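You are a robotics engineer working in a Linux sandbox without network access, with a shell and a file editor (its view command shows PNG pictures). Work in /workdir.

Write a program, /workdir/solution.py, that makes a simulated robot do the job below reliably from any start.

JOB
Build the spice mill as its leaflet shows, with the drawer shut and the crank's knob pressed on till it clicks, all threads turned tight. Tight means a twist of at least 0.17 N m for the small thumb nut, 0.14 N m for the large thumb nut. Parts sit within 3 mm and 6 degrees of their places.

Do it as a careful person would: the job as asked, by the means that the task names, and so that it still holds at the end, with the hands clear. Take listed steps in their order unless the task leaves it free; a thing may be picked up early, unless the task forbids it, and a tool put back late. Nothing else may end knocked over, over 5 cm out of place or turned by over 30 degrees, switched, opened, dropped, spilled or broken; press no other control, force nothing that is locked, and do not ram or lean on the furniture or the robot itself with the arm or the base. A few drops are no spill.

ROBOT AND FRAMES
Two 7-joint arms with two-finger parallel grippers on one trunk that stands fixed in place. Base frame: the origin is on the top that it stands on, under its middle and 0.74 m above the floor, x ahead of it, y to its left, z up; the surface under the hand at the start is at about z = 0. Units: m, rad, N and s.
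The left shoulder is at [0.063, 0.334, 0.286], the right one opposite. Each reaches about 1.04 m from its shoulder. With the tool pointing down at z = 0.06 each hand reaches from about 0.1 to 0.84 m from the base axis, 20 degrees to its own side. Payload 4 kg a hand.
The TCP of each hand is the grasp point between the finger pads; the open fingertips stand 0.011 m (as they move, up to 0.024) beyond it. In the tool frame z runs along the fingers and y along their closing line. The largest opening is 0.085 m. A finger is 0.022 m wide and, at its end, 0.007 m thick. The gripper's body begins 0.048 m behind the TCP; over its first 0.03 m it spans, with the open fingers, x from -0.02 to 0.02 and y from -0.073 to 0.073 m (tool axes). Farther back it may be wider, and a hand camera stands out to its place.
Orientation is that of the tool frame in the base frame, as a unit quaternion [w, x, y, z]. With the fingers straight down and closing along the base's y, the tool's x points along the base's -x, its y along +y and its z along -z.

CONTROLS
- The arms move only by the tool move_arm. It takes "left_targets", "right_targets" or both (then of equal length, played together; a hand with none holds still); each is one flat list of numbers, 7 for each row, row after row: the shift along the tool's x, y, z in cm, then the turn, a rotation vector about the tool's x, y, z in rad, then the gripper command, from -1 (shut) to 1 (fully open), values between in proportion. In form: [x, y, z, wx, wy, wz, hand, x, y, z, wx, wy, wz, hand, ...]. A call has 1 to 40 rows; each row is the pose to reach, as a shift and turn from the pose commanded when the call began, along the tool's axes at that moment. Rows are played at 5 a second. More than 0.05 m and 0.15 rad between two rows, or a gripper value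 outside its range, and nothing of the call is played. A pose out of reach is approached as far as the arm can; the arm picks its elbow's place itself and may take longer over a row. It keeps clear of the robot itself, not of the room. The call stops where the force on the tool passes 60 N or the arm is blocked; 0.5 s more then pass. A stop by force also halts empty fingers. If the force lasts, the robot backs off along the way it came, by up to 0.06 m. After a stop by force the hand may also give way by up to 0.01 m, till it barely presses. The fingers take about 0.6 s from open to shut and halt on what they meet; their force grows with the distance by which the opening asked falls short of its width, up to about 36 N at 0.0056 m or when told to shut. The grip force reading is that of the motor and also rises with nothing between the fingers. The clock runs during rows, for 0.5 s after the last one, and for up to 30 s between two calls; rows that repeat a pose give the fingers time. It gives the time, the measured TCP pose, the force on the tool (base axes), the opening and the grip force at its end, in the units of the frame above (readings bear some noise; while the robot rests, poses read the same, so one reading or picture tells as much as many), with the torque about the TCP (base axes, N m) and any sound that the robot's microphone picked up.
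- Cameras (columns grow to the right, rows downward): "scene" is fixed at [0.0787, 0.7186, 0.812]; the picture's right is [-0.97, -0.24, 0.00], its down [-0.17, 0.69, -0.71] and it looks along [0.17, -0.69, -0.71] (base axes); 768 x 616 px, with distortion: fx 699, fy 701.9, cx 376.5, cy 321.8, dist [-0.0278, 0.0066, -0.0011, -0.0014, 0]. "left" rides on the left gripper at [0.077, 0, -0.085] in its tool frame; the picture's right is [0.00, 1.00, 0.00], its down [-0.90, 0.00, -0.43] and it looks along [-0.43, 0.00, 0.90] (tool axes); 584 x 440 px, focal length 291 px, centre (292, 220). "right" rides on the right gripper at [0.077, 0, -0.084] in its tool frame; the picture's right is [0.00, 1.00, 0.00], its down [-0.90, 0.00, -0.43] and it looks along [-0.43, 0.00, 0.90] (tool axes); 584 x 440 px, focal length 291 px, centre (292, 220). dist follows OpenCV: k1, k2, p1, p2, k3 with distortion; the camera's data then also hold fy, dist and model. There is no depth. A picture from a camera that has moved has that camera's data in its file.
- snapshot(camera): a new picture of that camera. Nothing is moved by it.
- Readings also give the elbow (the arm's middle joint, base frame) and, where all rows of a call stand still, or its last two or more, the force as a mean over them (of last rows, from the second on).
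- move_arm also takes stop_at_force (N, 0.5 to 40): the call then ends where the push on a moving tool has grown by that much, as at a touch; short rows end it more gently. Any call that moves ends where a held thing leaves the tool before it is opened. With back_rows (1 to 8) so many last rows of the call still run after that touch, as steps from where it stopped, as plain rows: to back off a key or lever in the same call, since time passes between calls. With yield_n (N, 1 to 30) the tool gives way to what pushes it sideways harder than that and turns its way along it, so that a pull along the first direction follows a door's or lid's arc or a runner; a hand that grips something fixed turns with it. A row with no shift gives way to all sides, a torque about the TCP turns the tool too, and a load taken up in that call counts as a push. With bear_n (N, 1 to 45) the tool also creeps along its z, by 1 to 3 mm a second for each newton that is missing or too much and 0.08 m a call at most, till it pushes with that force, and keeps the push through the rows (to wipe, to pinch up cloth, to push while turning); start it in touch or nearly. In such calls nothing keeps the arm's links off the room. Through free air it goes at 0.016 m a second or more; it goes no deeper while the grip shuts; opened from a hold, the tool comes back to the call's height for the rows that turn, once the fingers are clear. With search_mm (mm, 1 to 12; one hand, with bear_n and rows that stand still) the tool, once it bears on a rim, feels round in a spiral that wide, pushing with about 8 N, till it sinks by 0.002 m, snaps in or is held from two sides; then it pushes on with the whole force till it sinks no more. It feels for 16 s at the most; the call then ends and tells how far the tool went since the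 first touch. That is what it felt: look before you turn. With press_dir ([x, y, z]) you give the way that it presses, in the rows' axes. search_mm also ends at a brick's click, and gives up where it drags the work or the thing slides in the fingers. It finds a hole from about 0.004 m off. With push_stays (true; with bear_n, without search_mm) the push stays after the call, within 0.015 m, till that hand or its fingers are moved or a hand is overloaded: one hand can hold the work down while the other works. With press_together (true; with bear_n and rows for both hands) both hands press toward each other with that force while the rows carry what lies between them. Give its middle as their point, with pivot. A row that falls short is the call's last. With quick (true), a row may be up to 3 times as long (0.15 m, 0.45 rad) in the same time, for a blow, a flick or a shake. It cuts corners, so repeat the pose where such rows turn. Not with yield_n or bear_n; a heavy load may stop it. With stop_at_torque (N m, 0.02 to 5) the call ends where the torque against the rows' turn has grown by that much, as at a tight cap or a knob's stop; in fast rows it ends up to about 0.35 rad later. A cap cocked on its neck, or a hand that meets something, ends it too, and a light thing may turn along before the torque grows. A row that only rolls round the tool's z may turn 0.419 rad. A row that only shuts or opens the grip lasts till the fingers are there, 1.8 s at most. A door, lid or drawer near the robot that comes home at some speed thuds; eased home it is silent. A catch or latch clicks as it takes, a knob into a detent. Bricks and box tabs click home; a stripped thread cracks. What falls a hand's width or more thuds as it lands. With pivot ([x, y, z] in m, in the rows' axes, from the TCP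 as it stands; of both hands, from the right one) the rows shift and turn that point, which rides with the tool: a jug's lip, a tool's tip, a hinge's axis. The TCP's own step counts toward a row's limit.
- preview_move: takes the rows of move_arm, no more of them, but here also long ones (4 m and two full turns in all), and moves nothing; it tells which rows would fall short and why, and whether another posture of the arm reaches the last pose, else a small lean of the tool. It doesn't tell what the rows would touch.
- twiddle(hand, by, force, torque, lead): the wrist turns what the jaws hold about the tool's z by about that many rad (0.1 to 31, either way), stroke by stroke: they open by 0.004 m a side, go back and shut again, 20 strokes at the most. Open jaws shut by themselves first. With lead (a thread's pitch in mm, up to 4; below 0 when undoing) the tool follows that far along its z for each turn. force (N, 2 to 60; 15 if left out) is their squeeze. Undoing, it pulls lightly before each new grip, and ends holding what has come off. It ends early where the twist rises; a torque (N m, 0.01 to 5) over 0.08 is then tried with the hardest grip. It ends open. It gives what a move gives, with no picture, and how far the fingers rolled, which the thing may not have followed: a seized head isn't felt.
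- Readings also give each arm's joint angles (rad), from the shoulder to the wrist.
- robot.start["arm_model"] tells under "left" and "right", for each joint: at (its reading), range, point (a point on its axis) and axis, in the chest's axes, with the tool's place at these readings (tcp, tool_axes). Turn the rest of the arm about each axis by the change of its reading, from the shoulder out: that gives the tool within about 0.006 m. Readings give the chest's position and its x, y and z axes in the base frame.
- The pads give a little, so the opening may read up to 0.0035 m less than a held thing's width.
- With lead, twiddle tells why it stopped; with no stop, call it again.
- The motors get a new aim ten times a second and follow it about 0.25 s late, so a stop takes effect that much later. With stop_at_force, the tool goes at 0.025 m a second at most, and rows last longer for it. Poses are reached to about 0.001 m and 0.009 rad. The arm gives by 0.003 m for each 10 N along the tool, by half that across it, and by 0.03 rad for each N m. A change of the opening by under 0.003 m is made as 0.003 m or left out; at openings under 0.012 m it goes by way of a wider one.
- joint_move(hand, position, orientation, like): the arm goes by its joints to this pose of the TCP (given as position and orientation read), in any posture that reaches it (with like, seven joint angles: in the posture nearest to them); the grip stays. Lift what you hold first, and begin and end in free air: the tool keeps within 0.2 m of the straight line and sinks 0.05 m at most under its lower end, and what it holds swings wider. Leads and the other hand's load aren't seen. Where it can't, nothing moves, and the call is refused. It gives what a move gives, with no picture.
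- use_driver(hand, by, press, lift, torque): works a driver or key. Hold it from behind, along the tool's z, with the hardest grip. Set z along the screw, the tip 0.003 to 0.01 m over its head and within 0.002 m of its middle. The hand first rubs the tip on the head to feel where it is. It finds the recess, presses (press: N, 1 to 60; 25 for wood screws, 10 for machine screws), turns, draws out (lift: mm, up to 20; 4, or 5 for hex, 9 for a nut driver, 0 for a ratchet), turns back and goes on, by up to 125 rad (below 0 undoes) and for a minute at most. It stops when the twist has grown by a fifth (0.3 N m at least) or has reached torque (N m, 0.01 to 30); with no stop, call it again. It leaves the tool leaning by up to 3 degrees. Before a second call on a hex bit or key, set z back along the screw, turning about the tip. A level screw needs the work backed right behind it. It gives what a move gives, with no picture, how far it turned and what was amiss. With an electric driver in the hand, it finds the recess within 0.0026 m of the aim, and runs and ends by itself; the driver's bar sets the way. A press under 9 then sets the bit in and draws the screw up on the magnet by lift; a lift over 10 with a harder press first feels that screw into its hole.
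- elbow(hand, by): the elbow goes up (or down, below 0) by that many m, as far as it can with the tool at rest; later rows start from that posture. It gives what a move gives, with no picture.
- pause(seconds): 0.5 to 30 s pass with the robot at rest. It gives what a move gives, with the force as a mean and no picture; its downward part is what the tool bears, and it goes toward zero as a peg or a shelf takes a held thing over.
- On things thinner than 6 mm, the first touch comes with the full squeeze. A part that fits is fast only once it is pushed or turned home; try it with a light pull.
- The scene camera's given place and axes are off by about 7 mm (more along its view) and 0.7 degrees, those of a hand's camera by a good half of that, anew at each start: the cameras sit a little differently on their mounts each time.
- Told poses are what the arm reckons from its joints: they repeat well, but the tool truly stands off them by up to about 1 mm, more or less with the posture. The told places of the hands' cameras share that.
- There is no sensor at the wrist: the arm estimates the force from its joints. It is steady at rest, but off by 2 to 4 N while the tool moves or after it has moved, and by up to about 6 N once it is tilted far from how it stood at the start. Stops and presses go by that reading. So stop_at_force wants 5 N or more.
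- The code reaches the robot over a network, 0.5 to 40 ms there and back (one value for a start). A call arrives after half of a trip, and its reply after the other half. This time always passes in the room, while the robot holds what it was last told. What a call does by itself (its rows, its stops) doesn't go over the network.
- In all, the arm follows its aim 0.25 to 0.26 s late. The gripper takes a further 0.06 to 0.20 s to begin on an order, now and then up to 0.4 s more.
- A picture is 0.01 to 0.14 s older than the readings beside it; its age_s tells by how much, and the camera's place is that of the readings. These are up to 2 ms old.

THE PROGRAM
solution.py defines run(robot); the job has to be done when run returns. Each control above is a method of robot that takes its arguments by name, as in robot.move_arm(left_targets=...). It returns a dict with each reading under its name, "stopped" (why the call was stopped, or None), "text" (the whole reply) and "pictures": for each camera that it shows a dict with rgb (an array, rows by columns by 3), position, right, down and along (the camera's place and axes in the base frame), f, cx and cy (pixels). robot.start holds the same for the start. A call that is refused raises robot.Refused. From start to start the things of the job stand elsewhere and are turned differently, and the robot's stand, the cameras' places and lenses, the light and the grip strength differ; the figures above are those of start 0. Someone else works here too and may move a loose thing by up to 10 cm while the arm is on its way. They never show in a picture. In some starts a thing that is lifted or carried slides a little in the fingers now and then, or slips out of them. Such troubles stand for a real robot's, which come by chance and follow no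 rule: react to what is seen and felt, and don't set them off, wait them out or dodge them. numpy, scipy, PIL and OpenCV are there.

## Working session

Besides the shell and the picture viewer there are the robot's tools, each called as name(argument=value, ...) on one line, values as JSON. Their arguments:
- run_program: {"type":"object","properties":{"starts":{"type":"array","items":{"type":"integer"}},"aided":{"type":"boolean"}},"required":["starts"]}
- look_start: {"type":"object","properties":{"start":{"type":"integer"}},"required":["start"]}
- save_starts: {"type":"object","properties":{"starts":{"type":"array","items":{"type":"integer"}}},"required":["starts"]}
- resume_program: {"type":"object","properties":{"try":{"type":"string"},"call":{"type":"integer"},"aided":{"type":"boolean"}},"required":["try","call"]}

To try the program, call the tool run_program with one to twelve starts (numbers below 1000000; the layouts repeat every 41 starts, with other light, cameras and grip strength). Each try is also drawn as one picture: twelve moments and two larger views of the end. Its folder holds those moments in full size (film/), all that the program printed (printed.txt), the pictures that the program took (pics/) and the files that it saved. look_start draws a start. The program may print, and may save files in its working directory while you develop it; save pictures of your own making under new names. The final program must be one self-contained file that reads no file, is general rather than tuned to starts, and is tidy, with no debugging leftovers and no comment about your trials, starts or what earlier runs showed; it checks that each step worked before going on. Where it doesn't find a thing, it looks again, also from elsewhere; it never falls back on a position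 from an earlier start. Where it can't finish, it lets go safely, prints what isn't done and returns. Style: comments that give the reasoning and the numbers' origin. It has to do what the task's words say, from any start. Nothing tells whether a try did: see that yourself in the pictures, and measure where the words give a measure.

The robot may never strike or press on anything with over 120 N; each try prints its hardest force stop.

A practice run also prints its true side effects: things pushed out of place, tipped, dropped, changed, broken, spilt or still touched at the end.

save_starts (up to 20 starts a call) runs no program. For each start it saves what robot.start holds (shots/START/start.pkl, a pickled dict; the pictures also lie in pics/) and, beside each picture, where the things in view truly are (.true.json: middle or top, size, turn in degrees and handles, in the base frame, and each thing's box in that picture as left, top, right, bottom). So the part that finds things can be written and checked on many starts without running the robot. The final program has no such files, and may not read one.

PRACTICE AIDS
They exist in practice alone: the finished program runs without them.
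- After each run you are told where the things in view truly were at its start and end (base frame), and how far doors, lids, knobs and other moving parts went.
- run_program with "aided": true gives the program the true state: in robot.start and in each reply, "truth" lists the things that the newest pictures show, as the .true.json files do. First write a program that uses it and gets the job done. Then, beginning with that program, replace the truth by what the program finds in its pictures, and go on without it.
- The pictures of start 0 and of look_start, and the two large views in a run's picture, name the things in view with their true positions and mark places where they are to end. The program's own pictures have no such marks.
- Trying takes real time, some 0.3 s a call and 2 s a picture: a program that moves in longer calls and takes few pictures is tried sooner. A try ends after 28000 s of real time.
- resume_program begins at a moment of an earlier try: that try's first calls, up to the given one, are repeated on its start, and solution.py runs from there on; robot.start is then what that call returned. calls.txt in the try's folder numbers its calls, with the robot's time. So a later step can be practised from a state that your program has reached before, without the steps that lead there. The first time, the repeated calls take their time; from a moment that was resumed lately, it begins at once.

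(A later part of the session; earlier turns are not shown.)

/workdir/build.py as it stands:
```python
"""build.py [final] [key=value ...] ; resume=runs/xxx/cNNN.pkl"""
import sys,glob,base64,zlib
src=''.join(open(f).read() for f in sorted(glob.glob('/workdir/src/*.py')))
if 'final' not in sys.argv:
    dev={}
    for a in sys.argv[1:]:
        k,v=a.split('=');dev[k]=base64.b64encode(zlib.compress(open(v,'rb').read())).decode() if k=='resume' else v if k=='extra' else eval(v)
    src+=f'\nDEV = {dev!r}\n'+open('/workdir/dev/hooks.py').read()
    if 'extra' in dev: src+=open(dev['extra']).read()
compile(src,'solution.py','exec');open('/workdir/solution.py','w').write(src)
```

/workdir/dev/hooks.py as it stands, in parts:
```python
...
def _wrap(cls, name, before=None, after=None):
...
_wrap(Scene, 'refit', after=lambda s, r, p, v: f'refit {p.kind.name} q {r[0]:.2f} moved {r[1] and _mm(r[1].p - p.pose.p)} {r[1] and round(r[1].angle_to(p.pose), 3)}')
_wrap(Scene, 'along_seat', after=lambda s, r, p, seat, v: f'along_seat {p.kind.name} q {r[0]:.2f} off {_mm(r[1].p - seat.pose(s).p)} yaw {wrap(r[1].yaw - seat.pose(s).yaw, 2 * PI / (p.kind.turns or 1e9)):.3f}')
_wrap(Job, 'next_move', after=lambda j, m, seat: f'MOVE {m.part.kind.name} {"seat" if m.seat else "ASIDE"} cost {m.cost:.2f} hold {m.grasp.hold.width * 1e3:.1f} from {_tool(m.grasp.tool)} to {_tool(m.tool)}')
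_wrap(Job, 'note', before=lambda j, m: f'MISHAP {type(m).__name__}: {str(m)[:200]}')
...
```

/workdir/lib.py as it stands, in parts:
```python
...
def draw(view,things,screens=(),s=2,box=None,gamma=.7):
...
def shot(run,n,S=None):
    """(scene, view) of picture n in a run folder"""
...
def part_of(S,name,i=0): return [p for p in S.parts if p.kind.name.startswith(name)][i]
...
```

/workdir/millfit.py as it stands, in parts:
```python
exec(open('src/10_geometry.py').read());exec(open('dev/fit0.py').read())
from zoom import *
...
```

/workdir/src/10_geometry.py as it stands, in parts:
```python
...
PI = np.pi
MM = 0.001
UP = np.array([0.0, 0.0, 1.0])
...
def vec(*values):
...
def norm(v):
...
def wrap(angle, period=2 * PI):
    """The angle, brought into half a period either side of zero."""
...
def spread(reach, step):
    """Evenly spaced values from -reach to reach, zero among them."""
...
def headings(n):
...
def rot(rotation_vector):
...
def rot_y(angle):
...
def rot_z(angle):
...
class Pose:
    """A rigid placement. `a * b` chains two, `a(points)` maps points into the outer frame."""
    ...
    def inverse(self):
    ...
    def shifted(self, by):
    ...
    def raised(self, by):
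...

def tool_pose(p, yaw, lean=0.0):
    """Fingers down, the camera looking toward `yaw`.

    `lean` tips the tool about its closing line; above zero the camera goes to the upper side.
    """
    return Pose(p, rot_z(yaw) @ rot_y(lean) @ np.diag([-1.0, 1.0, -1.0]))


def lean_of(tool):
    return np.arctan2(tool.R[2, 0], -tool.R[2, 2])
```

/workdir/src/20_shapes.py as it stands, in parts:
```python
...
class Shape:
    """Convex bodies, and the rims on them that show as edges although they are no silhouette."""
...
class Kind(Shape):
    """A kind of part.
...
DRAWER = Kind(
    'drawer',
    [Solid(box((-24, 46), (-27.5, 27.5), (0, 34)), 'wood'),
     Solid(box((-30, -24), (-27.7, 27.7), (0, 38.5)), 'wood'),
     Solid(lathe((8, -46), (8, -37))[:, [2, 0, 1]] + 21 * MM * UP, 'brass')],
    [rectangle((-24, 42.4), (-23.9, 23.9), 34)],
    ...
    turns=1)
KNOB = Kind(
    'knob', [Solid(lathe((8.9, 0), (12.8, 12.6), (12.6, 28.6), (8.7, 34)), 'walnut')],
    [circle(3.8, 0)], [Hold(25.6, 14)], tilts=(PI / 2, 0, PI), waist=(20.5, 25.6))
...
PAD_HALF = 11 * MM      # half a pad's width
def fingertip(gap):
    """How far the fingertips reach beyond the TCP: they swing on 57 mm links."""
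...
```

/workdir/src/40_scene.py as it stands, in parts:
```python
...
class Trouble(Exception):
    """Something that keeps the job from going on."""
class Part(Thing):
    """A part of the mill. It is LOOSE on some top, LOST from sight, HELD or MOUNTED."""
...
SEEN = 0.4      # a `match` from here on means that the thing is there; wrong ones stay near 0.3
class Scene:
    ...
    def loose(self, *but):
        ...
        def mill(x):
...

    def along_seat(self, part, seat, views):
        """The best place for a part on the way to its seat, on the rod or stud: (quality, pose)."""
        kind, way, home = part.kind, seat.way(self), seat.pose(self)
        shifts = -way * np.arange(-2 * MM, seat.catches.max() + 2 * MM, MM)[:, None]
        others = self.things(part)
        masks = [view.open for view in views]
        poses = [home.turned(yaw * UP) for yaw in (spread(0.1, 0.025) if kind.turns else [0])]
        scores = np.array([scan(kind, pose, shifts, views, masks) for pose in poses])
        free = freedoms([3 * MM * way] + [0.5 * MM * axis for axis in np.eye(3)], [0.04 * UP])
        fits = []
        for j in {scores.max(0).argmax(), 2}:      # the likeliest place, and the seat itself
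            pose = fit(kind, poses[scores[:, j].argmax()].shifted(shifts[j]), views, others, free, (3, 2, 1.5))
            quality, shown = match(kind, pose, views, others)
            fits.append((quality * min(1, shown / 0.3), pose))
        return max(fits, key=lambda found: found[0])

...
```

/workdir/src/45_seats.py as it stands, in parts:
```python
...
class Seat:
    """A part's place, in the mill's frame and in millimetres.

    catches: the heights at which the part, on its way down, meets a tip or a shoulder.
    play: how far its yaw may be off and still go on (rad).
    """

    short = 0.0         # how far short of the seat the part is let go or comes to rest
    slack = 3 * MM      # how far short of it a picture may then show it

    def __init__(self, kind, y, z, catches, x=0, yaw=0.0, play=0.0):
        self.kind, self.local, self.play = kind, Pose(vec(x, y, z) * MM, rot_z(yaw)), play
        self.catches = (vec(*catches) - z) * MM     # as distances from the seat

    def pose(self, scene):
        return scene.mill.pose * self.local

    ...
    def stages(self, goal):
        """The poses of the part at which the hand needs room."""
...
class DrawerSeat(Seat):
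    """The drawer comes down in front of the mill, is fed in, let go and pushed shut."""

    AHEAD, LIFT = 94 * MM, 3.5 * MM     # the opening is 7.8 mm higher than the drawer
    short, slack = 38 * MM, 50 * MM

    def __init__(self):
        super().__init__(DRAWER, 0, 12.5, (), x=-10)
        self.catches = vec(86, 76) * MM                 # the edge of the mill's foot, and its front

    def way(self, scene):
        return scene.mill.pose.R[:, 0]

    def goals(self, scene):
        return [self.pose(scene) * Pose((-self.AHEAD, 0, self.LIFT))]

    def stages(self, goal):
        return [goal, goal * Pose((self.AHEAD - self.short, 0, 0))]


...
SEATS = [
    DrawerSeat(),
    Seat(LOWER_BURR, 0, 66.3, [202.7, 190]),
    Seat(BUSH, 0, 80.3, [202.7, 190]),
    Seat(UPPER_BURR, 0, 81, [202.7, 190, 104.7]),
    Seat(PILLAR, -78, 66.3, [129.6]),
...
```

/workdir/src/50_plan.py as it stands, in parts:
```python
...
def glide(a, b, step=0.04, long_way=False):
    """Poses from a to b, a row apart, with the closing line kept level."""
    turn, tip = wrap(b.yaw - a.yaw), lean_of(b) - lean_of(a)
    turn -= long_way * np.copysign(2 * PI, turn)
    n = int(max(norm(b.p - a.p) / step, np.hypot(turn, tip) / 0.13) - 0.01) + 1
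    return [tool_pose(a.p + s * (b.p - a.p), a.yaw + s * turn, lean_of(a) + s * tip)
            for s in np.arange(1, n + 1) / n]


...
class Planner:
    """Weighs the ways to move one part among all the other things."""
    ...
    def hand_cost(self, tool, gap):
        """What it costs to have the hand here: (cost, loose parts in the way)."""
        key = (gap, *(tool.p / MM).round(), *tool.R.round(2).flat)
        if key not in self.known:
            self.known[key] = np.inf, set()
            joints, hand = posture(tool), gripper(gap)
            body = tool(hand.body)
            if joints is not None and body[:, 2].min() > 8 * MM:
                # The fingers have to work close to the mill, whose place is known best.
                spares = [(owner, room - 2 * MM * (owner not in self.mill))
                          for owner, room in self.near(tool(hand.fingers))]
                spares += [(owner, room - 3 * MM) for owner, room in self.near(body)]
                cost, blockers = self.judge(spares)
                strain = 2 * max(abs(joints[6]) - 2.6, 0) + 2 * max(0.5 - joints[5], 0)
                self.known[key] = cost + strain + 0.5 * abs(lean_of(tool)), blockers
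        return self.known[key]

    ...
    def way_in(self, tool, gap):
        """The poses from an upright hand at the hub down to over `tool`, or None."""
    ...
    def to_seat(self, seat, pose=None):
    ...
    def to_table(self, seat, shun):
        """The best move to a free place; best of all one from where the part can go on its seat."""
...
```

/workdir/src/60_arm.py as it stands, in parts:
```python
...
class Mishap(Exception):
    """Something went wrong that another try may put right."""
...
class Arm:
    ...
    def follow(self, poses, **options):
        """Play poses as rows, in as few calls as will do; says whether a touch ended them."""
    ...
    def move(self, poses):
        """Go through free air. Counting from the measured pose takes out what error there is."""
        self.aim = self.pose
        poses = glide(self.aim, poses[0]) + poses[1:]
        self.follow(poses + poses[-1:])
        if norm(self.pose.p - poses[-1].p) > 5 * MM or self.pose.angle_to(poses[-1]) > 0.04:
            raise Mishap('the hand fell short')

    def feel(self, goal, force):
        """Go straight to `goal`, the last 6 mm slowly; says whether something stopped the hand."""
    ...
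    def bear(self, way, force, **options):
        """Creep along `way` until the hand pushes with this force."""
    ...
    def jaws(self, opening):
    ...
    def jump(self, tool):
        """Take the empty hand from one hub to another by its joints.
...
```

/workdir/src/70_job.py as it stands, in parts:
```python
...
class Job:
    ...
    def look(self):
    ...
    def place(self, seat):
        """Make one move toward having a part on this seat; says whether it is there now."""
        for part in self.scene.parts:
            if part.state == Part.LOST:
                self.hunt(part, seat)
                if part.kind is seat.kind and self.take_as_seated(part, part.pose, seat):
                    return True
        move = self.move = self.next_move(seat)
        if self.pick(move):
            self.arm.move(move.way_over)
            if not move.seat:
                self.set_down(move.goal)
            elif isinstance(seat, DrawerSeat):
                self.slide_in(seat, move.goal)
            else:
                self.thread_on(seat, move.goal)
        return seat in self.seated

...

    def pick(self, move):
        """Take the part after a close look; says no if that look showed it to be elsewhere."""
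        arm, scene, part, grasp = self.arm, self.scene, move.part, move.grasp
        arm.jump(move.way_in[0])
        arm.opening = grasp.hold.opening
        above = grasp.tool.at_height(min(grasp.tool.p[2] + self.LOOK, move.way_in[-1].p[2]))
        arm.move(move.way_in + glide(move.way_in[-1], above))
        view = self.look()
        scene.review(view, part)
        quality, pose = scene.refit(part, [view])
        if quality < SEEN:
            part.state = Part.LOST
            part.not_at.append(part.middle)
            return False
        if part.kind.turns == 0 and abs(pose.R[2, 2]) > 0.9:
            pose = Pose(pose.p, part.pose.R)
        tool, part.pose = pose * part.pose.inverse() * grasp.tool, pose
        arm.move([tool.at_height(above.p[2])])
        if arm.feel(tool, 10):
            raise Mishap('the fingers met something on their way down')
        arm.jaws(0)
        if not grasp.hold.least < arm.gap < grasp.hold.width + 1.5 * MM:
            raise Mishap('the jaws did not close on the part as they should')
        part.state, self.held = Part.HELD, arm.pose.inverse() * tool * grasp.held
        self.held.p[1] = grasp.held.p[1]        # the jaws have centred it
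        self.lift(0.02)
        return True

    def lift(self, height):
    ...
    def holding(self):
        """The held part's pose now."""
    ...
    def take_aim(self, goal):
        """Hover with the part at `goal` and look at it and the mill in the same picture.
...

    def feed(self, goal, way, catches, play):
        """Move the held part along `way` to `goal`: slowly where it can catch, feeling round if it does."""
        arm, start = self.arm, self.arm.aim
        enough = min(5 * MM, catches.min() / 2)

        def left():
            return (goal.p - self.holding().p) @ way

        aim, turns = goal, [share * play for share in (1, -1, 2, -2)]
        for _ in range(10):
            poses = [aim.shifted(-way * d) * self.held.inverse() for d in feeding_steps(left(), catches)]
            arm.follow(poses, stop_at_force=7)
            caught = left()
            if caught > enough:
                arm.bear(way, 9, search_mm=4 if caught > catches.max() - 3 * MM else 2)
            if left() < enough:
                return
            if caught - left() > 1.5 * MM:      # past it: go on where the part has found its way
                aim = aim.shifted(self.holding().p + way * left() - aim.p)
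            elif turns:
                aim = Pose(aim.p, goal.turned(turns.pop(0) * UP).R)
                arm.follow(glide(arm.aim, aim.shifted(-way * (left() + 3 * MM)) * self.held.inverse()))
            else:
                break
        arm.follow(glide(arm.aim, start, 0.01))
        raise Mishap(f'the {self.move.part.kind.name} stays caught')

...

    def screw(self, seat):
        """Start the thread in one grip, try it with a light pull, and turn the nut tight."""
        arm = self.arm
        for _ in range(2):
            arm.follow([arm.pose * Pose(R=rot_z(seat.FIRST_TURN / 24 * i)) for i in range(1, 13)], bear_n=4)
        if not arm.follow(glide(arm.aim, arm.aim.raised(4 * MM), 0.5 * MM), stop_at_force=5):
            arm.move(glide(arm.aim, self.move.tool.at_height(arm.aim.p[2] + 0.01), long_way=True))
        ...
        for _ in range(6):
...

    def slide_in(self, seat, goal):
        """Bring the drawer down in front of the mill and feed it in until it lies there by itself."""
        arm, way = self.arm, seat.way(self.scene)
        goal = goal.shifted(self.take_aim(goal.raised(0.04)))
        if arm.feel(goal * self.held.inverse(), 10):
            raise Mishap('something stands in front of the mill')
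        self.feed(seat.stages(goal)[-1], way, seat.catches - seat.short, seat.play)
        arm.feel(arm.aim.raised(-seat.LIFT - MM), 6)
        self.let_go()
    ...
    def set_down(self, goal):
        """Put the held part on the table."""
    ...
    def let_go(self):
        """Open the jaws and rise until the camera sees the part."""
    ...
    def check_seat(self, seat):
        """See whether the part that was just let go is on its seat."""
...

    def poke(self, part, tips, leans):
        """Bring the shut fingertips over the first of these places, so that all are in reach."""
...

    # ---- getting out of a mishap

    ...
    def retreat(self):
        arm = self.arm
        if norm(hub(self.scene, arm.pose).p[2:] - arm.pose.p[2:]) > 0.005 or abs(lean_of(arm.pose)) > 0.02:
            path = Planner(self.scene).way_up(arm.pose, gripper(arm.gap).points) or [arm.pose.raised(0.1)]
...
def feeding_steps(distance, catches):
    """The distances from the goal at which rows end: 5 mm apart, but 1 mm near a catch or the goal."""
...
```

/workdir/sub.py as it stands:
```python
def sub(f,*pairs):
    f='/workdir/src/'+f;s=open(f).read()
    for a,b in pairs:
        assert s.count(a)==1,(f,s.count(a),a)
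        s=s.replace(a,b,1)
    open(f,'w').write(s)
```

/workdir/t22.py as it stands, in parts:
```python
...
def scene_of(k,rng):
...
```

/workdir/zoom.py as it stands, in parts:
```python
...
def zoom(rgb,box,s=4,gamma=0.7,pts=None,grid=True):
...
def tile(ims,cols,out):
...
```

View /workdir/v/a.png

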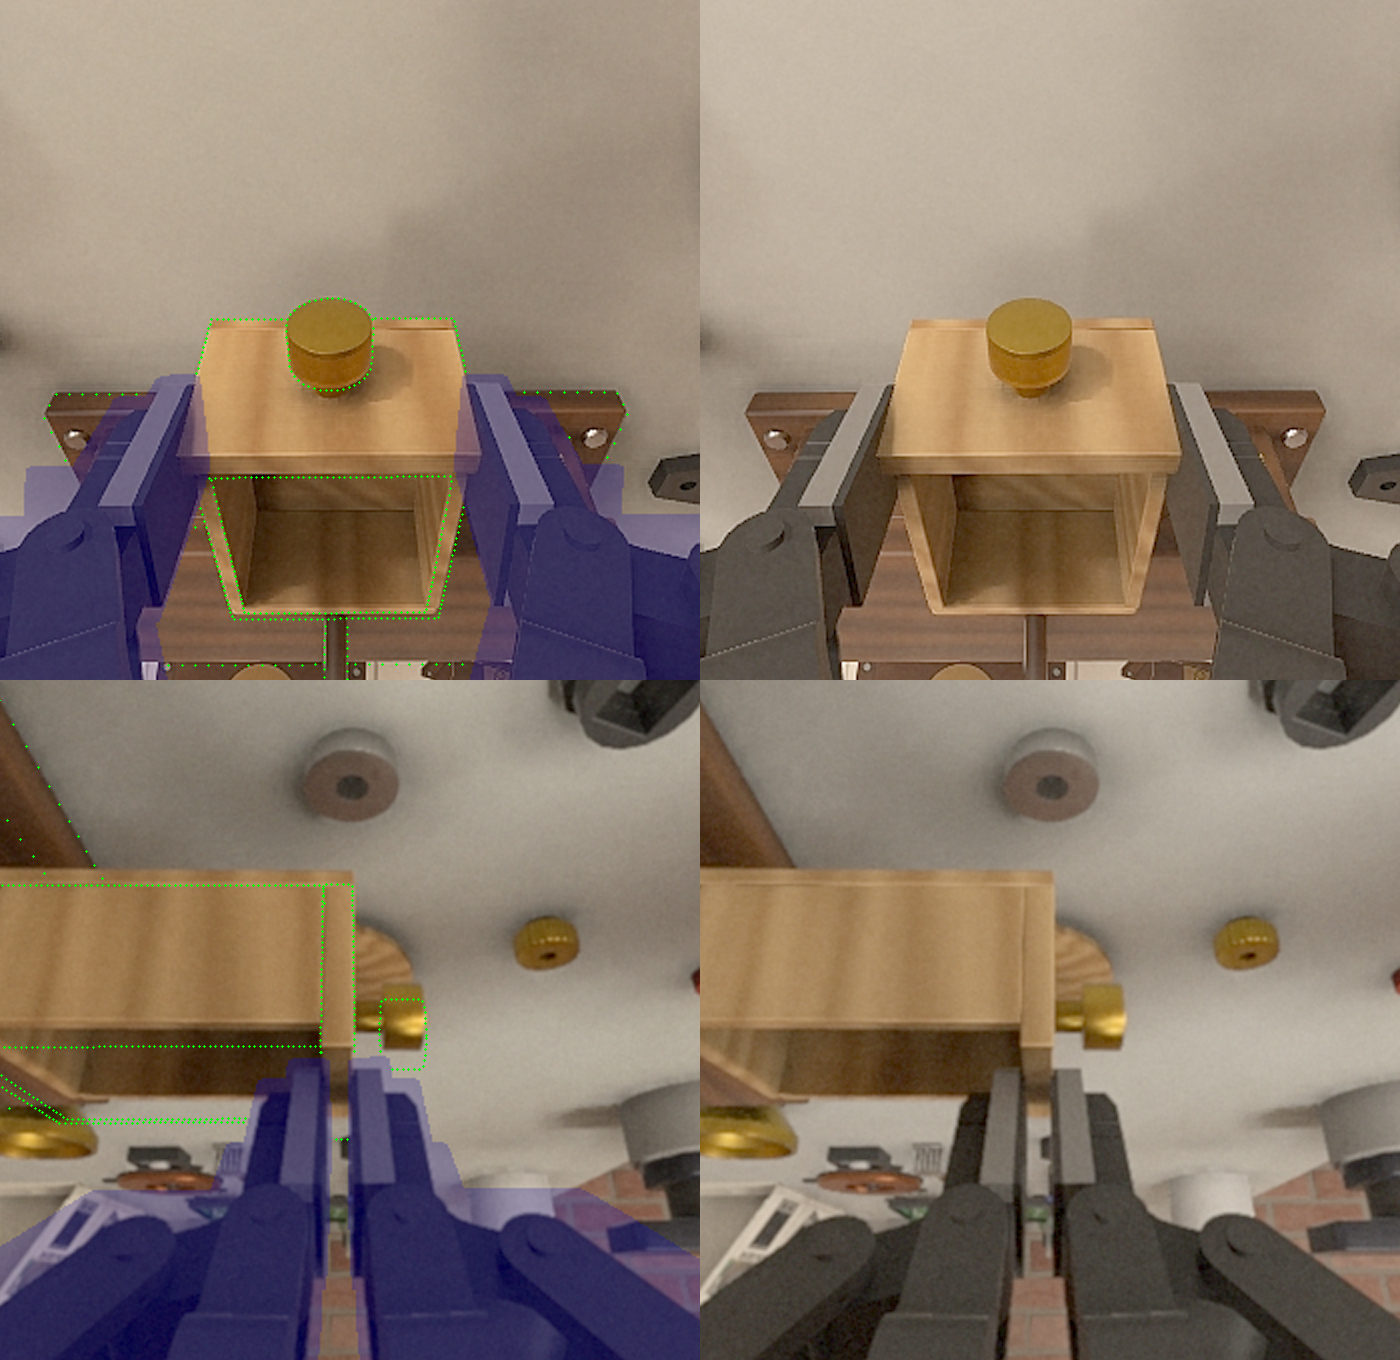

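```bash
cd /workdir && python - <<'EOF'
from sub import sub
sub('10_geometry.py',('''def tool_pose(p, yaw, lean=0.0):
    """Fingers down, the camera looking toward `yaw`.

    `lean` tips the tool about its closing line; above zero the camera goes to the upper side.
    """
    return Pose(p, rot_z(yaw) @ rot_y(lean) @ np.diag([-1.0, 1.0, -1.0]))


def lean_of(tool):
    return np.arctan2(tool.R[2, 0], -tool.R[2, 2])
''','''def tool_pose(p, yaw, lean=0.0, cant=0.0):
    """Fingers down, the camera looking toward `yaw`.

    `lean` tips the tool about its closing line; above zero the camera goes to the upper side.
    `cant` tips the closing line itself, which only an empty hand can afford.
    """
    return Pose(p, rot_z(yaw) @ rot([cant, 0, 0]) @ rot_y(lean) @ np.diag([-1.0, 1.0, -1.0]))


def lean_of(tool):
    return np.arctan2(tool.R[2, 0], -tool.R[2, 2])


def angles_of(tool):
    return vec(tool.yaw, lean_of(tool), np.arcsin(tool.R[2, 1]))


def tilt_of(tool):
    return np.arccos(min(1, -tool.R[2, 2]))
'''))
sub('50_plan.py',('''    """Poses from a to b, a row apart, with the closing line kept level."""
    turn, tip = wrap(b.yaw - a.yaw), lean_of(b) - lean_of(a)
    turn -= long_way * np.copysign(2 * PI, turn)
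    n = int(max(norm(b.p - a.p) / step, np.hypot(turn, tip) / 0.13) - 0.01) + 1
    return [tool_pose(a.p + s * (b.p - a.p), a.yaw + s * turn, lean_of(a) + s * tip)
            for s in np.arange(1, n + 1) / n]
''','''    """Poses from a to b, a row apart; a level closing line stays level."""
    angles = angles_of(a)
    turn = wrap(angles_of(b) - angles)
    turn[0] -= long_way * np.copysign(2 * PI, turn[0])
    n = int(max(norm(b.p - a.p) / step, norm(turn) / 0.13) - 0.01) + 1
    return [tool_pose(a.p + s * (b.p - a.p), *(angles + s * turn)) for s in np.arange(1, n + 1) / n]
'''),("cost + strain + 0.5 * abs(lean_of(tool)), blockers","cost + strain + 0.5 * tilt_of(tool), blockers"))
sub('60_arm.py',('''        poses = glide(self.aim, poses[0]) + poses[1:]
''','''        poses = [row for a, b in zip([self.aim] + poses, poses) for row in glide(a, b)]
'''))
sub('45_seats.py',('''    play: how far its yaw may be off and still go on (rad).
    """
''','''    play: how far its yaw may be off and still go on (rad).
    """

    spiral = True       # whether a part that has caught may feel round for its way
'''),('''        self.kind, self.local, self.play = kind, Pose(vec(x, y, z) * MM, rot_z(yaw)), play
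        self.catches = (vec(*catches) - z) * MM     # as distances from the seat
''','''        self.kind, self.local = kind, Pose(vec(x, y, z) * MM, rot_z(yaw))
        self.catches = (vec(*catches) - z) * MM     # as distances from the seat
        self.retries = [Pose(R=rot_z(share * play)) for share in (1, -1, 2, -2)]
'''),('''    short, slack = 38 * MM, 50 * MM
''','''    short, slack, spiral = 38 * MM, 50 * MM, False
'''),('''its front

    def way''','''its front
        # It has 1.5 mm of play to each side.
        self.retries = [Pose(vec(0, y, z) * MM) for y, z in (
            (-1.3, 0), (1.3, 0), (-2.6, 0), (2.6, 0), (0, 3), (-1.5, 3), (1.5, 3), (0, -2.5))]

    def way'''))
s=open('src/70_job.py').read()
i=s.index("    def feed(self");j=s.index("    def screw(self")
s=s[:i]+'''    def feed(self, seat, goal):
        """Move the held part on to `goal`: slowly where it can catch, feeling round if it does."""
        arm, start, way = self.arm, self.arm.aim, seat.way(self.scene)
        catches = seat.catches - seat.short
        enough = min(5 * MM, catches.min() / 2)

        def left():
            return (goal.p - self.holding().p) @ way

        def tool(distance):
            return aim.shifted(-way * distance) * self.held.inverse()

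        aim, retries = goal, list(seat.retries)
        for _ in range(12):
            arm.follow([tool(distance) for distance in feeding_steps(left(), catches)], stop_at_force=7)
            caught = left()
            if caught > enough and seat.spiral:
                arm.bear(way, 9, search_mm=4 if caught > catches.max() - 3 * MM else 2)
            if left() < enough:
                return
            if caught - left() > 1.5 * MM:      # past it: go on where the part has found its way
                aim = aim.shifted(self.holding().p + way * left() - aim.p)
            elif retries:
                aim = goal * retries.pop(0)
                arm.move([arm.pose.shifted(-way * 3 * MM), tool(left() + 3 * MM)])
            else:
                break
        arm.follow(glide(arm.aim, start, 0.01))
        raise Mishap(f'the {seat.kind.name} stays caught')

    def thread_on(self, seat, goal):
        """Lower the held part over its rod, stud or pin, and screw it down if it is a nut."""
        shift = self.take_aim(goal.raised(seat.catches.max() + 0.012))
        self.feed(seat, goal.shifted(shift).raised(seat.short))
        if isinstance(seat, NutSeat):
            self.screw(seat)
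        self.let_go()
        self.check_seat(seat)

'''+s[j:]
i=s.index("    def poke(self");j=s.index("    # ---- getting out of a mishap")
s=s[:i]+'''    def poke(self, part, tips, stances):
        """Bring the shut fingertips over the first of these places, standing so that all are in reach.

        Gives the tool's poses for them, or None if something had to be put aside first.
        """
        planner, options = Planner(self.scene, part), []
        for angles in stances:
            tool = tool_pose((0, 0, 0), *angles)
            tools = [tool.shifted(tip - fingertip(0) * tool.R[:, 2]) for tip in tips]
            costs, blockers = zip(*(planner.hand_cost(tool, 0) for tool in tools))
            options.append((sum(costs), set().union(*blockers), tools))
        for cost, blockers, tools in sorted(options, key=lambda option: option[0]):
            path = cost < np.inf and planner.way_in(tools[0], 0)
            if path and blockers:
                self.carry_out(self.way_out([p for p in self.scene.parts if p in blockers]))
                return None
            if path:
                self.arm.jump(path[0])
                self.arm.opening = 0
                self.arm.move(path + [tools[0].raised(0.03)])
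                return tools
        raise Trouble(f'there is no way to push the {part.kind.name} home')

    def shut_drawer(self, seat):
        """Push the drawer's knob with the pads' sides, gently and then firmly, until it is flush."""
        arm, scene, part = self.arm, self.scene, self.seated[seat]
        home, way = seat.pose(scene), seat.way(scene)
        shut = home(vec(-46, 0, 17) * MM) - way * PAD_HALF      # the tips pass the knob's middle by 4 mm
        stances = itertools.product(home.yaw + headings(2), [0], spread(0.8, 0.2))
        tools = self.poke(part, [shut - way * (seat.slack + 0.008), shut], stances)
        if not tools:
            return False
        start, end = tools
        if arm.feel(start, 10):
            raise Mishap('something stands in front of the drawer')
        for force in (12, 25, 40):
            arm.feel(end.shifted(way * (1 + 0.3 * force) * MM), force)
            if (arm.pose.p - end.p) @ way > -3 * MM:
                break
        arm.follow(glide(arm.aim, arm.aim.shifted(-0.02 * way), 0.01))
        arm.opening = 0.06
        arm.move([arm.aim.raised(0.08)])
        quality, pose = scene.along_seat(part, seat, [self.look()])
        if quality < SEEN or (home.p - pose.p) @ way > 2 * MM:
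            raise Mishap('the drawer is not shut')
        return True

    def press_knob(self, seat):
        """Press on the knob's top, harder and harder, until it clicks."""
        arm, part = self.arm, self.seated[seat]
        top = seat.pose(self.scene)(KNOB.height * UP)
        tools = self.poke(part, [top], [[yaw] for yaw in headings(24)])
        if not tools:
            return False
        arm.heard = ''
        arm.feel(tools[0].raised(-4 * MM), 6)
        for force in (20, 32, 45):
            if 'snap' not in arm.heard:
                arm.bear(-UP, force)
        self.lift(0.03)
        if 'snap' not in arm.heard:
            raise Trouble('the knob does not click')
        return True

'''+s[j:]
i=s.index("        move = self.move = self.next_move(seat)");j=s.index("    def pick(self")
s=s[:i]+'''        self.carry_out(self.next_move(seat))
        return seat in self.seated

    def next_move(self, seat):
        """The move to the seat if it is free, else the move that makes it possible."""
        scene = self.scene
        parts = [part for part in scene.loose() if part.kind is seat.kind]
        direct = sorted(filter(None, (Planner(scene, part).to_seat(seat) for part in parts)),
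                        key=lambda move: move.cost)
        if direct and not direct[0].blockers:
            return direct[0]
        return self.way_out([p for move in direct[:1] for p in scene.parts if p in move.blockers], parts, seat)

    def way_out(self, blockers, wanted=(), seat=None):
        """A move that puts one of these parts on a free place, or else one that is in their way."""
        scene, queue = self.scene, [*blockers, *wanted]
        shun = [scene.mill.pose((x, 0, 0)) for x in (0, -0.08, -0.14)]
        for part in queue:
            move = Planner(scene, part).to_table(seat if part in wanted else None,
                                                 shun + [p.middle for p in wanted if p is not part])
            if move and not move.blockers:
                return move
            queue += [p for p in scene.parts if move and p in move.blockers and p not in queue]
        raise Trouble(f'there is no way to take the {queue[0].kind.name}')

    def carry_out(self, move):
        self.move = move
        if self.pick(move):
            self.arm.move(move.way_over)
            if not move.seat:
                self.set_down(move.goal)
            elif isinstance(move.seat, DrawerSeat):
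                self.slide_in(move.seat, move.goal)
            else:
                self.thread_on(move.seat, move.goal)

'''+s[j:]
open('src/70_job.py','w').write(s)
sub('70_job.py',("""        arm, way = self.arm, seat.way(self.scene)
        goal = goal.shifted""","""        arm = self.arm
        goal = goal.shifted"""),("self.feed(seat.stages(goal)[-1], way, seat.catches - seat.short, seat.play)\n        arm.feel(arm.aim.raised(-seat.LIFT - MM), 6)","self.feed(seat, seat.stages(goal)[-1])\n        arm.feel(arm.aim.raised(MM - seat.LIFT), 6)"),
("or abs(lean_of(arm.pose)) > 0.02:","or tilt_of(arm.pose) > 0.02:"))
s=open('dev/hooks.py').read()
s=s.replace("_wrap(Job, 'next_move', after=lambda j, m, seat: f'MOVE","_wrap(Job, 'carry_out', before=lambda j, m: f'MOVE")
open('dev/hooks.py','w').write(s)
EOF
cat > t28.py <<'EOF'
exec(open('t22.py').read().split("V=False")[0])
for k in range(40):
  S=scene_of(k,np.random.default_rng(k));part=part_of(S,'drawer');seat=SEATS[0];part.pose=seat.pose(S);part.state=Part.MOUNTED;S.parts=[part]
  home,way=seat.pose(S),seat.way(S);shut=home(vec(-46,0,17)*MM)-way*PAD_HALF;tips=[shut-way*(seat.slack+.008),shut];P=Planner(S,part);o=[]
  for a in itertools.product(home.yaw+headings(2),[0],spread(.8,.2)):
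    tool=tool_pose((0,0,0),*a);tools=[tool.shifted(tip-fingertip(0)*tool.R[:,2]) for tip in tips];c=sum(P.hand_cost(t,0)[0] for t in tools)
    if c<np.inf and P.way_in(tools[0],0): o.append((round(c,1),round(a[0]),round(a[2],1)))
  print(k,len(o),np.array(min(o,default=0)).tolist(),end=' | ')
EOF
export OMP_NUM_THREADS=1 OPENBLAS_NUM_THREADS=1; python t28.py; python build.py no_twiddle=1
```

```text
0 6 [1.1, 0.0, -0.2] | 1 6 [1.1, 0.0, -0.2] | 2 6 [1.1, 0.0, -0.2] | 3 6 [1.1, 0.0, -0.2] | 4 6 [1.1, 0.0, -0.2] | 5 6 [1.1, 0.0, -0.2] | 6 6 [1.1, 0.0, -0.2] | 7 1 [1.3, 3.0, 0.4] | 8 6 [1.1, 0.0, -0.2] | 9 6 [1.1, 0.0, -0.2] | 10 5 [1.3, 0.0, 0.4] | 11 6 [1.1, 0.0, -0.2] | 12 6 [1.1, 0.0, -0.2] | 13 6 [1.1, 0.0, -0.2] | 14 6 [1.1, 0.0, -0.2] | 15 6 [1.2, 0.0, -0.2] | 16 6 [1.2, 0.0, -0.2] | 17 6 [1.1, 0.0, 0.2] | 18 6 [1.1, 0.0, -0.2] | 19 6 [1.1, 0.0, -0.2] | 20 6 [1.1, 0.0, -0.2] | 21 6 [1.1, 0.0, -0.2] | 22 6 [1.1, 0.0, -0.2] | 23 6 [1.1, 0.0, -0.2] | 24 6 [1.1, 0.0, -0.2] | 25 6 [1.1, 0.0, -0.2] | 26 1 [1.3, 3.0, 0.4] | 27 1 [1.3, 3.0, 0.4] | 28 1 [1.3, 3.0, 0.4] | 29 5 [1.2, 0.0, -0.2] | 30 6 [1.1, 0.0, -0.2] | 31 6 [1.1, 0.0, -0.2] | 32 6 [1.1, 0.0, 0.2] | 33 6 [1.2, 0.0, -0.2] | 34 5 [1.3, 0.0, -0.4] | 35 1 [1.3, 3.0, 0.4] | 36 6 [1.1, 0.0, 0.2] | 37 6 [1.1, 0.0, -0.2] | 38 6 [1.1, 0.0, 0.2] | 39 6 [1.1, 0.0, -0.2] | 
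```

```bash
cd /workdir && python - <<'EOF'
from sub import sub
sub('70_job.py',("stances = itertools.product(home.yaw + headings(2), [0], spread(0.8, 0.2))","stances = itertools.product(home.yaw + np.r_[spread(0.3, 0.15), PI + spread(0.3, 0.15)], [0], spread(0.8, 0.2))"))
EOF
sed -i 's/home.yaw+headings(2)/home.yaw+np.r_[spread(.3,.15),PI+spread(.3,.15)]/; s/for k in range(40)/for k in (0,7,26,27,28,35,10,34)/' t28.py
export OMP_NUM_THREADS=1 OPENBLAS_NUM_THREADS=1; python t28.py; python build.py no_twiddle=1
```

```text
0 19 [0.9, 0.0, -0.8] | 7 2 [1.1, 3.0, 0.8] | 26 2 [1.1, 3.0, 0.8] | 27 3 [1.1, 3.0, 0.8] | 28 3 [1.1, 3.0, 0.8] | 35 2 [1.1, 3.0, 0.8] | 10 7 [1.1, 3.0, -0.8] | 34 15 [0.9, 0.0, -0.8] | 
```

run_program(starts=[5,7])

```text
start 5: the program ran to its end; ended at 327 s after 155 calls; force stops 0; side effects: none; picture: runs/018_start5/film.png
truly, at the start (base frame, m): mill drawer middle [0.104, 0.221, 0.019], turned 11.0 degrees; lower burr middle [0.157, -0.187, 0.007], turned -15.0 degrees; copper bush middle [0.428, -0.167, 0.005], turned -66.0 degrees; upper burr middle [0.529, -0.318, 0.051], turned -50.0 degrees; green burr ring middle [0.224, -0.037, 0.018], turned -109.0 degrees; hopper middle [0.35, 0.178, 0.023], turned -90.0 degrees; pillar middle [0.264, -0.187, 0.018], turned 74.0 degrees; red fibre washer middle [0.201, 0.182, 0.004], turned -22.0 degrees; pillar middle [0.444, 0.03, 0.018], turned 40.0 degrees; red fibre washer middle [0.258, 0.096, 0.004], turned 93.0 degrees; hopper lid middle [0.179, 0.091, 0.011], turned -92.0 degrees; crank middle [0.393, -0.296, 0.014], turned -110.0 degrees; steel collar middle [0.161, -0.299, 0.004], turned -44.0 degrees; small thumb nut middle [0.45, 0.292, 0.007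], turned -95.0 degrees; small thumb nut middle [0.444, 0.121, 0.007], turned -51.0 degrees; large thumb nut middle [0.509, -0.398, 0.007], turned -99.0 degrees
truly, at the end (base frame, m): mill drawer middle [0.335, -0.057, 0.031], turned -90.0 degrees; lower burr middle [0.157, -0.187, 0.007], turned -15.0 degrees; copper bush middle [0.428, -0.167, 0.005], turned -66.0 degrees; upper burr middle [0.529, -0.318, 0.051], turned -50.0 degrees; green burr ring middle [0.484, -0.236, 0.018], turned -139.0 degrees; hopper middle [0.35, 0.178, 0.023], turned -90.0 degrees; pillar middle [0.264, -0.187, 0.018], turned 74.0 degrees; red fibre washer middle [0.201, 0.182, 0.004], turned -22.0 degrees; pillar middle [0.444, 0.03, 0.018], turned 40.0 degrees; red fibre washer middle [0.258, 0.096, 0.004], turned 93.0 degrees; hopper lid middle [0.179, 0.091, 0.011], turned -92.0 degrees; crank middle [0.393, -0.296, 0.014], turned -110.0 degrees; steel collar middle [0.161, -0.299, 0.004], turned -44.0 degrees; small thumb nut middle [0.45, 0.292, 0.007], turned -95.0 degrees; small thumb nut middle [0.444, 0.121, 0.007], turned -51.0 degrees; large thumb nut middle [0.509, -0.398, 0.007], turned -99.0 degrees
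Stopped: the drawer did not go on: the drawer is not shut
Not done: drawer, lower burr, copper bush, upper burr, pillar, pillar, burr ring, hopper, washer, washer, small thumb nut, small thumb nut, lid, crank, collar, large thumb nut, knob
t 327 mishaps 12 hunts 0 aside 1

start 7: the program ran to its end; ended at 350 s after 139 calls; force stops 0; side effects: none; picture: runs/018_start7/film.png
truly, at the start (base frame, m): mill drawer middle [0.207, -0.055, 0.019], turned 27.0 degrees; lower burr middle [0.28, -0.412, 0.007], turned 33.0 degrees; copper bush middle [0.39, -0.478, 0.005], turned 113.0 degrees; upper burr middle [0.621, -0.579, 0.051], turned 160.0 degrees; green burr ring middle [0.126, -0.555, 0.018], turned -47.0 degrees; hopper middle [0.463, -0.055, 0.023], turned -113.0 degrees; pillar middle [0.499, -0.505, 0.018], turned -79.0 degrees; red fibre washer middle [0.526, -0.247, 0.004], turned -78.0 degrees; pillar middle [0.088, -0.409, 0.018], turned 102.0 degrees; red fibre washer middle [0.09, -0.198, 0.004], turned 145.0 degrees; hopper lid middle [0.274, -0.208, 0.011], turned -110.0 degrees; crank middle [0.182, -0.384, 0.014], turned -110.0 degrees; steel collar middle [0.259, -0.314, 0.004], turned 82.0 degrees; small thumb nut middle [0.492, -0.3, 0.007], turned -179.0 degrees; small thumb nut middle [0.182, -0.234, 0.007], turned 15.0 degrees; large thumb nut middle [0.4, -0.594, 0.007], turned 88.0 degrees
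truly, at the end (base frame, m): mill drawer middle [0.385, -0.308, 0.031], turned -90.0 degrees; lower burr middle [0.28, -0.412, 0.007], turned 33.0 degrees; copper bush middle [0.39, -0.478, 0.005], turned 113.0 degrees; upper burr middle [0.621, -0.579, 0.051], turned 160.0 degrees; green burr ring middle [0.126, -0.555, 0.018], turned -47.0 degrees; hopper middle [0.463, -0.055, 0.023], turned -113.0 degrees; pillar middle [0.499, -0.505, 0.018], turned -79.0 degrees; red fibre washer middle [0.526, -0.247, 0.004], turned -78.0 degrees; pillar middle [0.088, -0.409, 0.018], turned 102.0 degrees; red fibre washer middle [0.09, -0.198, 0.004], turned 145.0 degrees; hopper lid middle [0.274, -0.208, 0.011], turned -110.0 degrees; crank middle [0.182, -0.384, 0.014], turned -110.0 degrees; steel collar middle [0.259, -0.314, 0.004], turned 82.0 degrees; small thumb nut middle [0.492, -0.3, 0.007], turned -179.0 degrees; small thumb nut middle [0.182, -0.234, 0.007], turned 15.0 degrees; large thumb nut middle [0.4, -0.594, 0.007], turned 88.0 degrees
Stopped: the drawer did not go on: the drawer is not shut
Not done: drawer, lower burr, copper bush, upper burr, pillar, pillar, burr ring, hopper, washer, washer, small thumb nut, small thumb nut, lid, crank, collar, large thumb nut, knob
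t 350 mishaps 12 hunts 0 aside 0
```

```bash
cd /workdir && cat > LL <<'EOF'
#!/bin/bash
# LL run from to : compact call log
sed -n "/$2/,/$3/p" /workdir/runs/$1/log.txt | sed "s/ move_arm//; s/{'stop_at_force': \([0-9]*\)}/S\1/; s/ q\[[^]]*\]//; s/{'hand': 'right', 'like'[^}]*}//; s/, /,/g; s/TOUCH stopped in row/TOUCH/" | cut -c1-${4:-170}
EOF
chmod +x LL; ./LL 018_start5 take_aim MISHAP | head -30; ./LL 018_start7 take_aim MISHAP | head -40
```

```text
take_aim shift [-0.2,-0.3,-1.0] slid [-0.2,-0.1,-1.6] turn [-0.001,0.004,-0.001] 
  52 t143.2 S10 [218.2,-57.2,56.7] yaw 0.004 lean -0.251 n11 err [1.0,-0.0,0.2] 0.005 F[-0.6,0.3,2.4] g55.6  
  53 t149.7 S7 [275.0,-57.4,57.3] yaw 0.004 lean -0.251 n30 err [0.8,-0.2,0.8] 0.005 F[-2.2,0.8,0.6] g55.6  
  54 t150.8 S6 [275.2,-57.2,54.8] yaw 0.004 lean -0.251 n3 err [1.0,0.0,0.8] 0.005 F[-2.2,0.7,1.1] g55.6  
let_go [-46.3,-0.1,13.2] yaw 0.004 up [0.003,-0.0,1.0]
  55 t151.9  [275.3,-57.2,54.8] yaw 0.004 lean -0.251 n1 err [1.1,0.0,0.8] 0.005 F[-2.2,0.8,1.6] g67.5  
  56 t152.8  [274.8,-56.8,74.6] yaw 0.004 lean -0.253 n2 err [0.6,0.4,0.6] 0.004 F[-2.6,-0.5,3.1] g67.5  
  57 t153.7  [274.0,-58.1,104.2] yaw 0.004 lean -0.253 n2 err [-0.2,-0.9,0.2] 0.004 F[-1.9,-0.8,0.3] g67.5  
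  58 PIC
along_seat drawer q 0.77 off [-36.9,-0.2,-1.4] yaw 0.003 
==== 0 secure drawer call 58 t 154
  59 t156.2  [279.8,-57.8,290.0] yaw -0.000 lean -0.000 n9 err [-0.2,0.3,0.0] 0.006 F[-1.4,-1.0,2.9] g67.5  
  60 t159.8 joint_move  [280.4,-52.0,289.8] yaw 0.295 lean 0.002 F[-0.8,-1.1,3.6] g67.5  
  61 t162.5  [218.0,-53.2,83.4] yaw 0.302 lean -0.002 n11 err [-0.5,-0.8,0.1] 0.004 F[-1.7,0.0,3.3] g0.0  
  62 t164.8 S10 [218.7,-52.8,53.2] yaw 0.302 lean -0.002 n9 err [0.2,-0.4,-0.1] 0.004 F[-1.2,-0.3,2.7] g0.0  
  63 t168.5 S12 [276.3,-51.5,53.6] yaw 0.307 lean 0.008 n16 err [-4.8,0.9,0.3] 0.011 F[-9.0,3.2,2.9] g0.0  
  64 t169.4  [261.1,-53.4,53.2] yaw 0.300 lean -0.004 n2 err [-0.0,-1.0,-0.1] 0.005 F[0.0,-0.4,1.2] g0.0  
  65 t170.5  [261.3,-52.3,133.6] yaw 0.305 lean 0.002 n3 err [0.2,0.1,0.3] 0.006 F[-0.8,-0.5,2.2] g60.5  
  66 PIC
along_seat drawer q 0.27 off [-0.8,-0.1,-0.4] yaw 0.008 
MISHAP Mishap: the drawer is not shut
take_aim shift [0.2,-0.1,-1.0] slid [-0.1,1.3,-1.8] turn [-0.003,0.004,-0.0] 
  36 t130.1 S10 [264.6,-318.2,72.4] yaw 1.569 lean -0.651 n11 err [0.7,0.5,-0.4] 0.003 F[-0.9,-0.6,1.5] g6.0  
  37 t136.6 S7 [321.5,-318.6,72.4] yaw 1.570 lean -0.658 n30 err [0.6,0.1,-0.4] 0.008 F[-1.9,-0.1,0.6] g6.0  
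  38 t137.8 S6 [321.5,-318.7,70.4] yaw 1.570 lean -0.658 n3 err [0.6,0.0,0.1] 0.008 F[-1.7,-0.5,1.0] g6.0  
let_go [-45.8,0.3,12.8] yaw 0.001 up [-0.007,-0.005,1.0]
  39 t139.2  [321.5,-318.8,70.2] yaw 1.568 lean -0.656 n1 err [0.6,-0.1,-0.1] 0.008 F[-1.8,-0.5,1.5] g14.0  
  40 t140.2  [321.4,-318.7,90.5] yaw 1.568 lean -0.656 n2 err [0.5,0.0,0.2] 0.008 F[-0.4,-1.5,-0.1] g14.0  
  41 t141.2  [321.2,-318.3,120.1] yaw 1.569 lean -0.652 n2 err [0.3,0.4,-0.2] 0.002 F[-2.4,-0.5,0.1] g14.0  
  42 PIC
along_seat drawer q 0.60 off [-36.1,-0.3,-1.4] yaw 0.019 
==== 0 secure drawer call 42 t 141
  43 t144.5  [322.2,-318.5,289.9] yaw 1.572 lean -0.001 n13 err [1.0,-0.2,-0.1] 0.005 F[1.2,-3.3,-1.7] g14.0  
  44 t150.5 joint_move  [279.4,-290.4,290.5] yaw -2.846 lean -0.000 F[1.4,-0.3,-0.8] g14.0  
  45 t154.3  [265.4,-290.3,75.9] yaw -2.841 lean 0.001 n16 err [0.7,0.1,-0.6] 0.004 F[2.1,1.6,-2.4] g0.0  
  46 t156.6 S10 [265.5,-290.2,46.4] yaw -2.841 lean 0.001 n9 err [0.8,0.2,-0.1] 0.004 F[0.2,0.8,0.1] g0.0  
  47 t160.7 S12 [323.5,-290.3,45.8] yaw -2.841 lean -0.009 n16 err [-3.8,0.2,-0.7] 0.008 F[-2.8,1.9,0.0] g0.0  TOUCH 16 
  48 t161.6  [303.4,-290.5,45.7] yaw -2.838 lean 0.003 n2 err [-0.1,-0.0,-0.8] 0.008 F[1.4,1.8,-0.4] g0.0  
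  49 t163.0  [303.8,-290.0,126.9] yaw -2.848 lean 0.005 n4 err [0.3,0.5,0.4] 0.006 F[0.7,0.2,-2.6] g60.8  
  50 PIC
along_seat drawer q 0.05 off [0.4,-0.1,-0.0] yaw 0.029 
MISHAP Mishap: the drawer is not shut
```

```bash
cd /workdir && cat > t28.py <<'EOF'
exec(open('lib.py').read())
ims=[]
for run,n,name in (('018_start5',66,'drawer'),('018_start7',50,'drawer')):
    S,V=shot(run,n);p=part_of(S,name)
    ims.append(draw(V,[p,S.mill],[p,S.mill],s=1))
    ims.append(zoom(V.rgb,(0,0,584,440),1,.6,grid=False))
tile(ims,2,'v/a.png')
EOF
python t28.py
```

```text
(no output)
```

View /workdir/v/a.png

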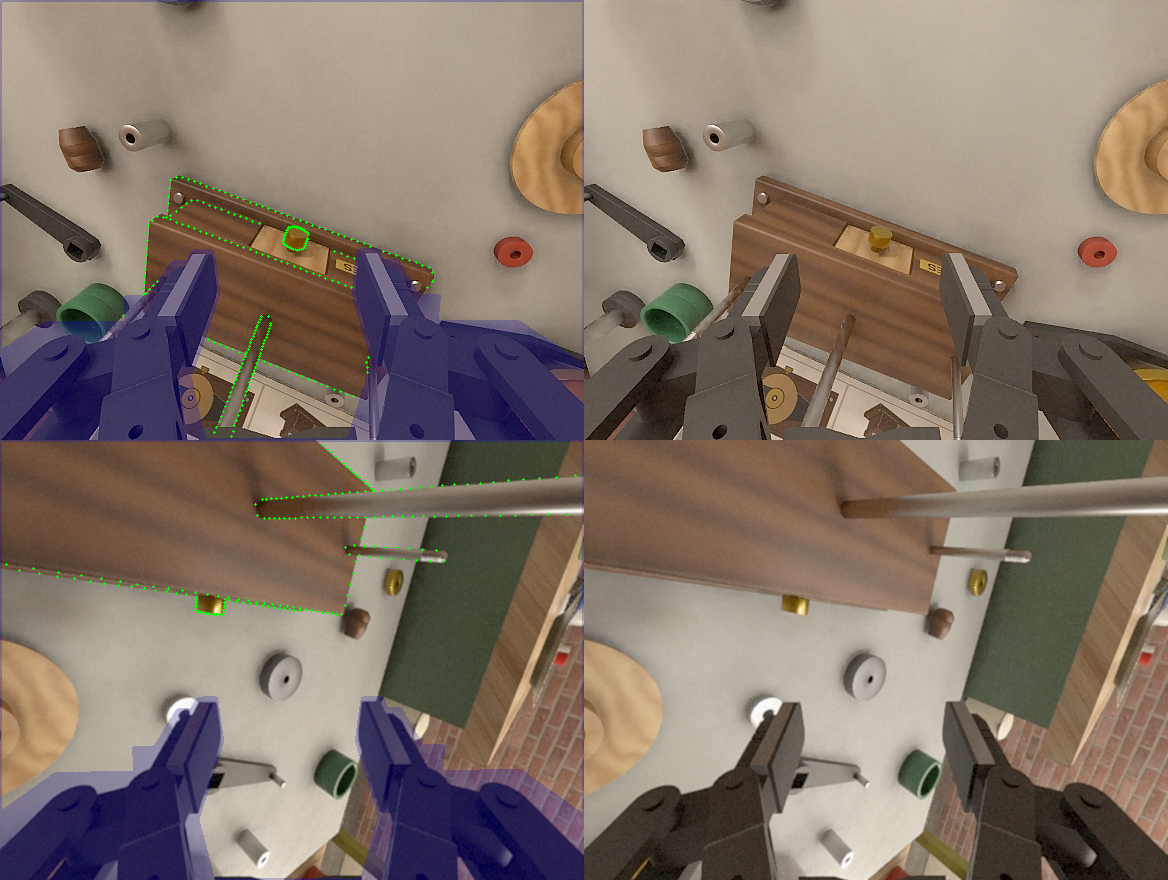

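```bash
cd /workdir && python - <<'EOF'
from sub import sub
sub('20_shapes.py',("KNOB = Kind(","DRAWER_KNOB = Shape(DRAWER.solids[2:])     # all that shows of it when it is shut\nKNOB = Kind("))
sub('40_scene.py',('''    def along_seat(self, part, seat, views):
        """The best place for a part on the way to its seat, on the rod or stud: (quality, pose)."""
        kind, way, home = part.kind, seat.way(self), seat.pose(self)
''','''    def along_seat(self, part, seat, views, shape=None):
        """The best place for a part on the way to its seat, on the rod or stud: (quality, pose)."""
        kind, way, home = shape or part.kind, seat.way(self), seat.pose(self)
'''),("(spread(0.1, 0.025) if kind.turns else [0])","(spread(0.1, 0.025) if seat.retries[0].yaw else [0])"))
sub('70_job.py',("""        arm.opening = 0.06
        arm.move([arm.aim.raised(0.08)])
        quality, pose = scene.along_seat(part, seat, [self.look()])
""","""        arm.move([arm.aim.raised(0.08)])
        arm.jaws(0.06)
        quality, pose = scene.along_seat(part, seat, [self.look()], DRAWER_KNOB)
"""))
sub('45_seats.py',("        self.retries = [","        self.play, self.retries = play, [") if 0 else ("        self.kind, self.local = kind, Pose(vec(x, y, z) * MM, rot_z(yaw))","        self.kind, self.local, self.play = kind, Pose(vec(x, y, z) * MM, rot_z(yaw)), play"))
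sub('40_scene.py',("(spread(0.1, 0.025) if seat.retries[0].yaw else [0])","spread(2 * seat.play, 0.025)"))
s=open('dev/hooks.py').read()
s=s.replace("lambda s, r, p, seat, v: f'along_seat","lambda s, r, p, seat, *v: f'along_seat")
open('dev/hooks.py','w').write(s)
EOF
cat > t28.py <<'EOF'
exec(open('lib.py').read())
for run,n,name in (('018_start5',66,'drawer'),('018_start7',50,'drawer'),('018_start5',58,'drawer'),('018_start7',42,'drawer')):
    S,V=shot(run,n);p=part_of(S,name);q,P=S.along_seat(p,SEATS[0],[V],DRAWER_KNOB);print(q,(P.p-SEATS[0].pose(S).p)*1e3)
EOF
python t28.py; grep -n "Seat(UPPER" src/45_seats.py
```

```text
0.5799767978997041 [-1.084  0.484 -0.111]
0.6438174970678034 [ 0.274 -1.917  0.394]
0.7018260079919358 [-37.163  -0.451  -0.535]
0.3012315652240044 [-36.197   1.577  -0.204]
96:    Seat(UPPER_BURR, 0, 81, [202.7, 190, 104.7]),
```

```bash
cd /workdir && python build.py no_twiddle=1
```

```text
(no output)
```

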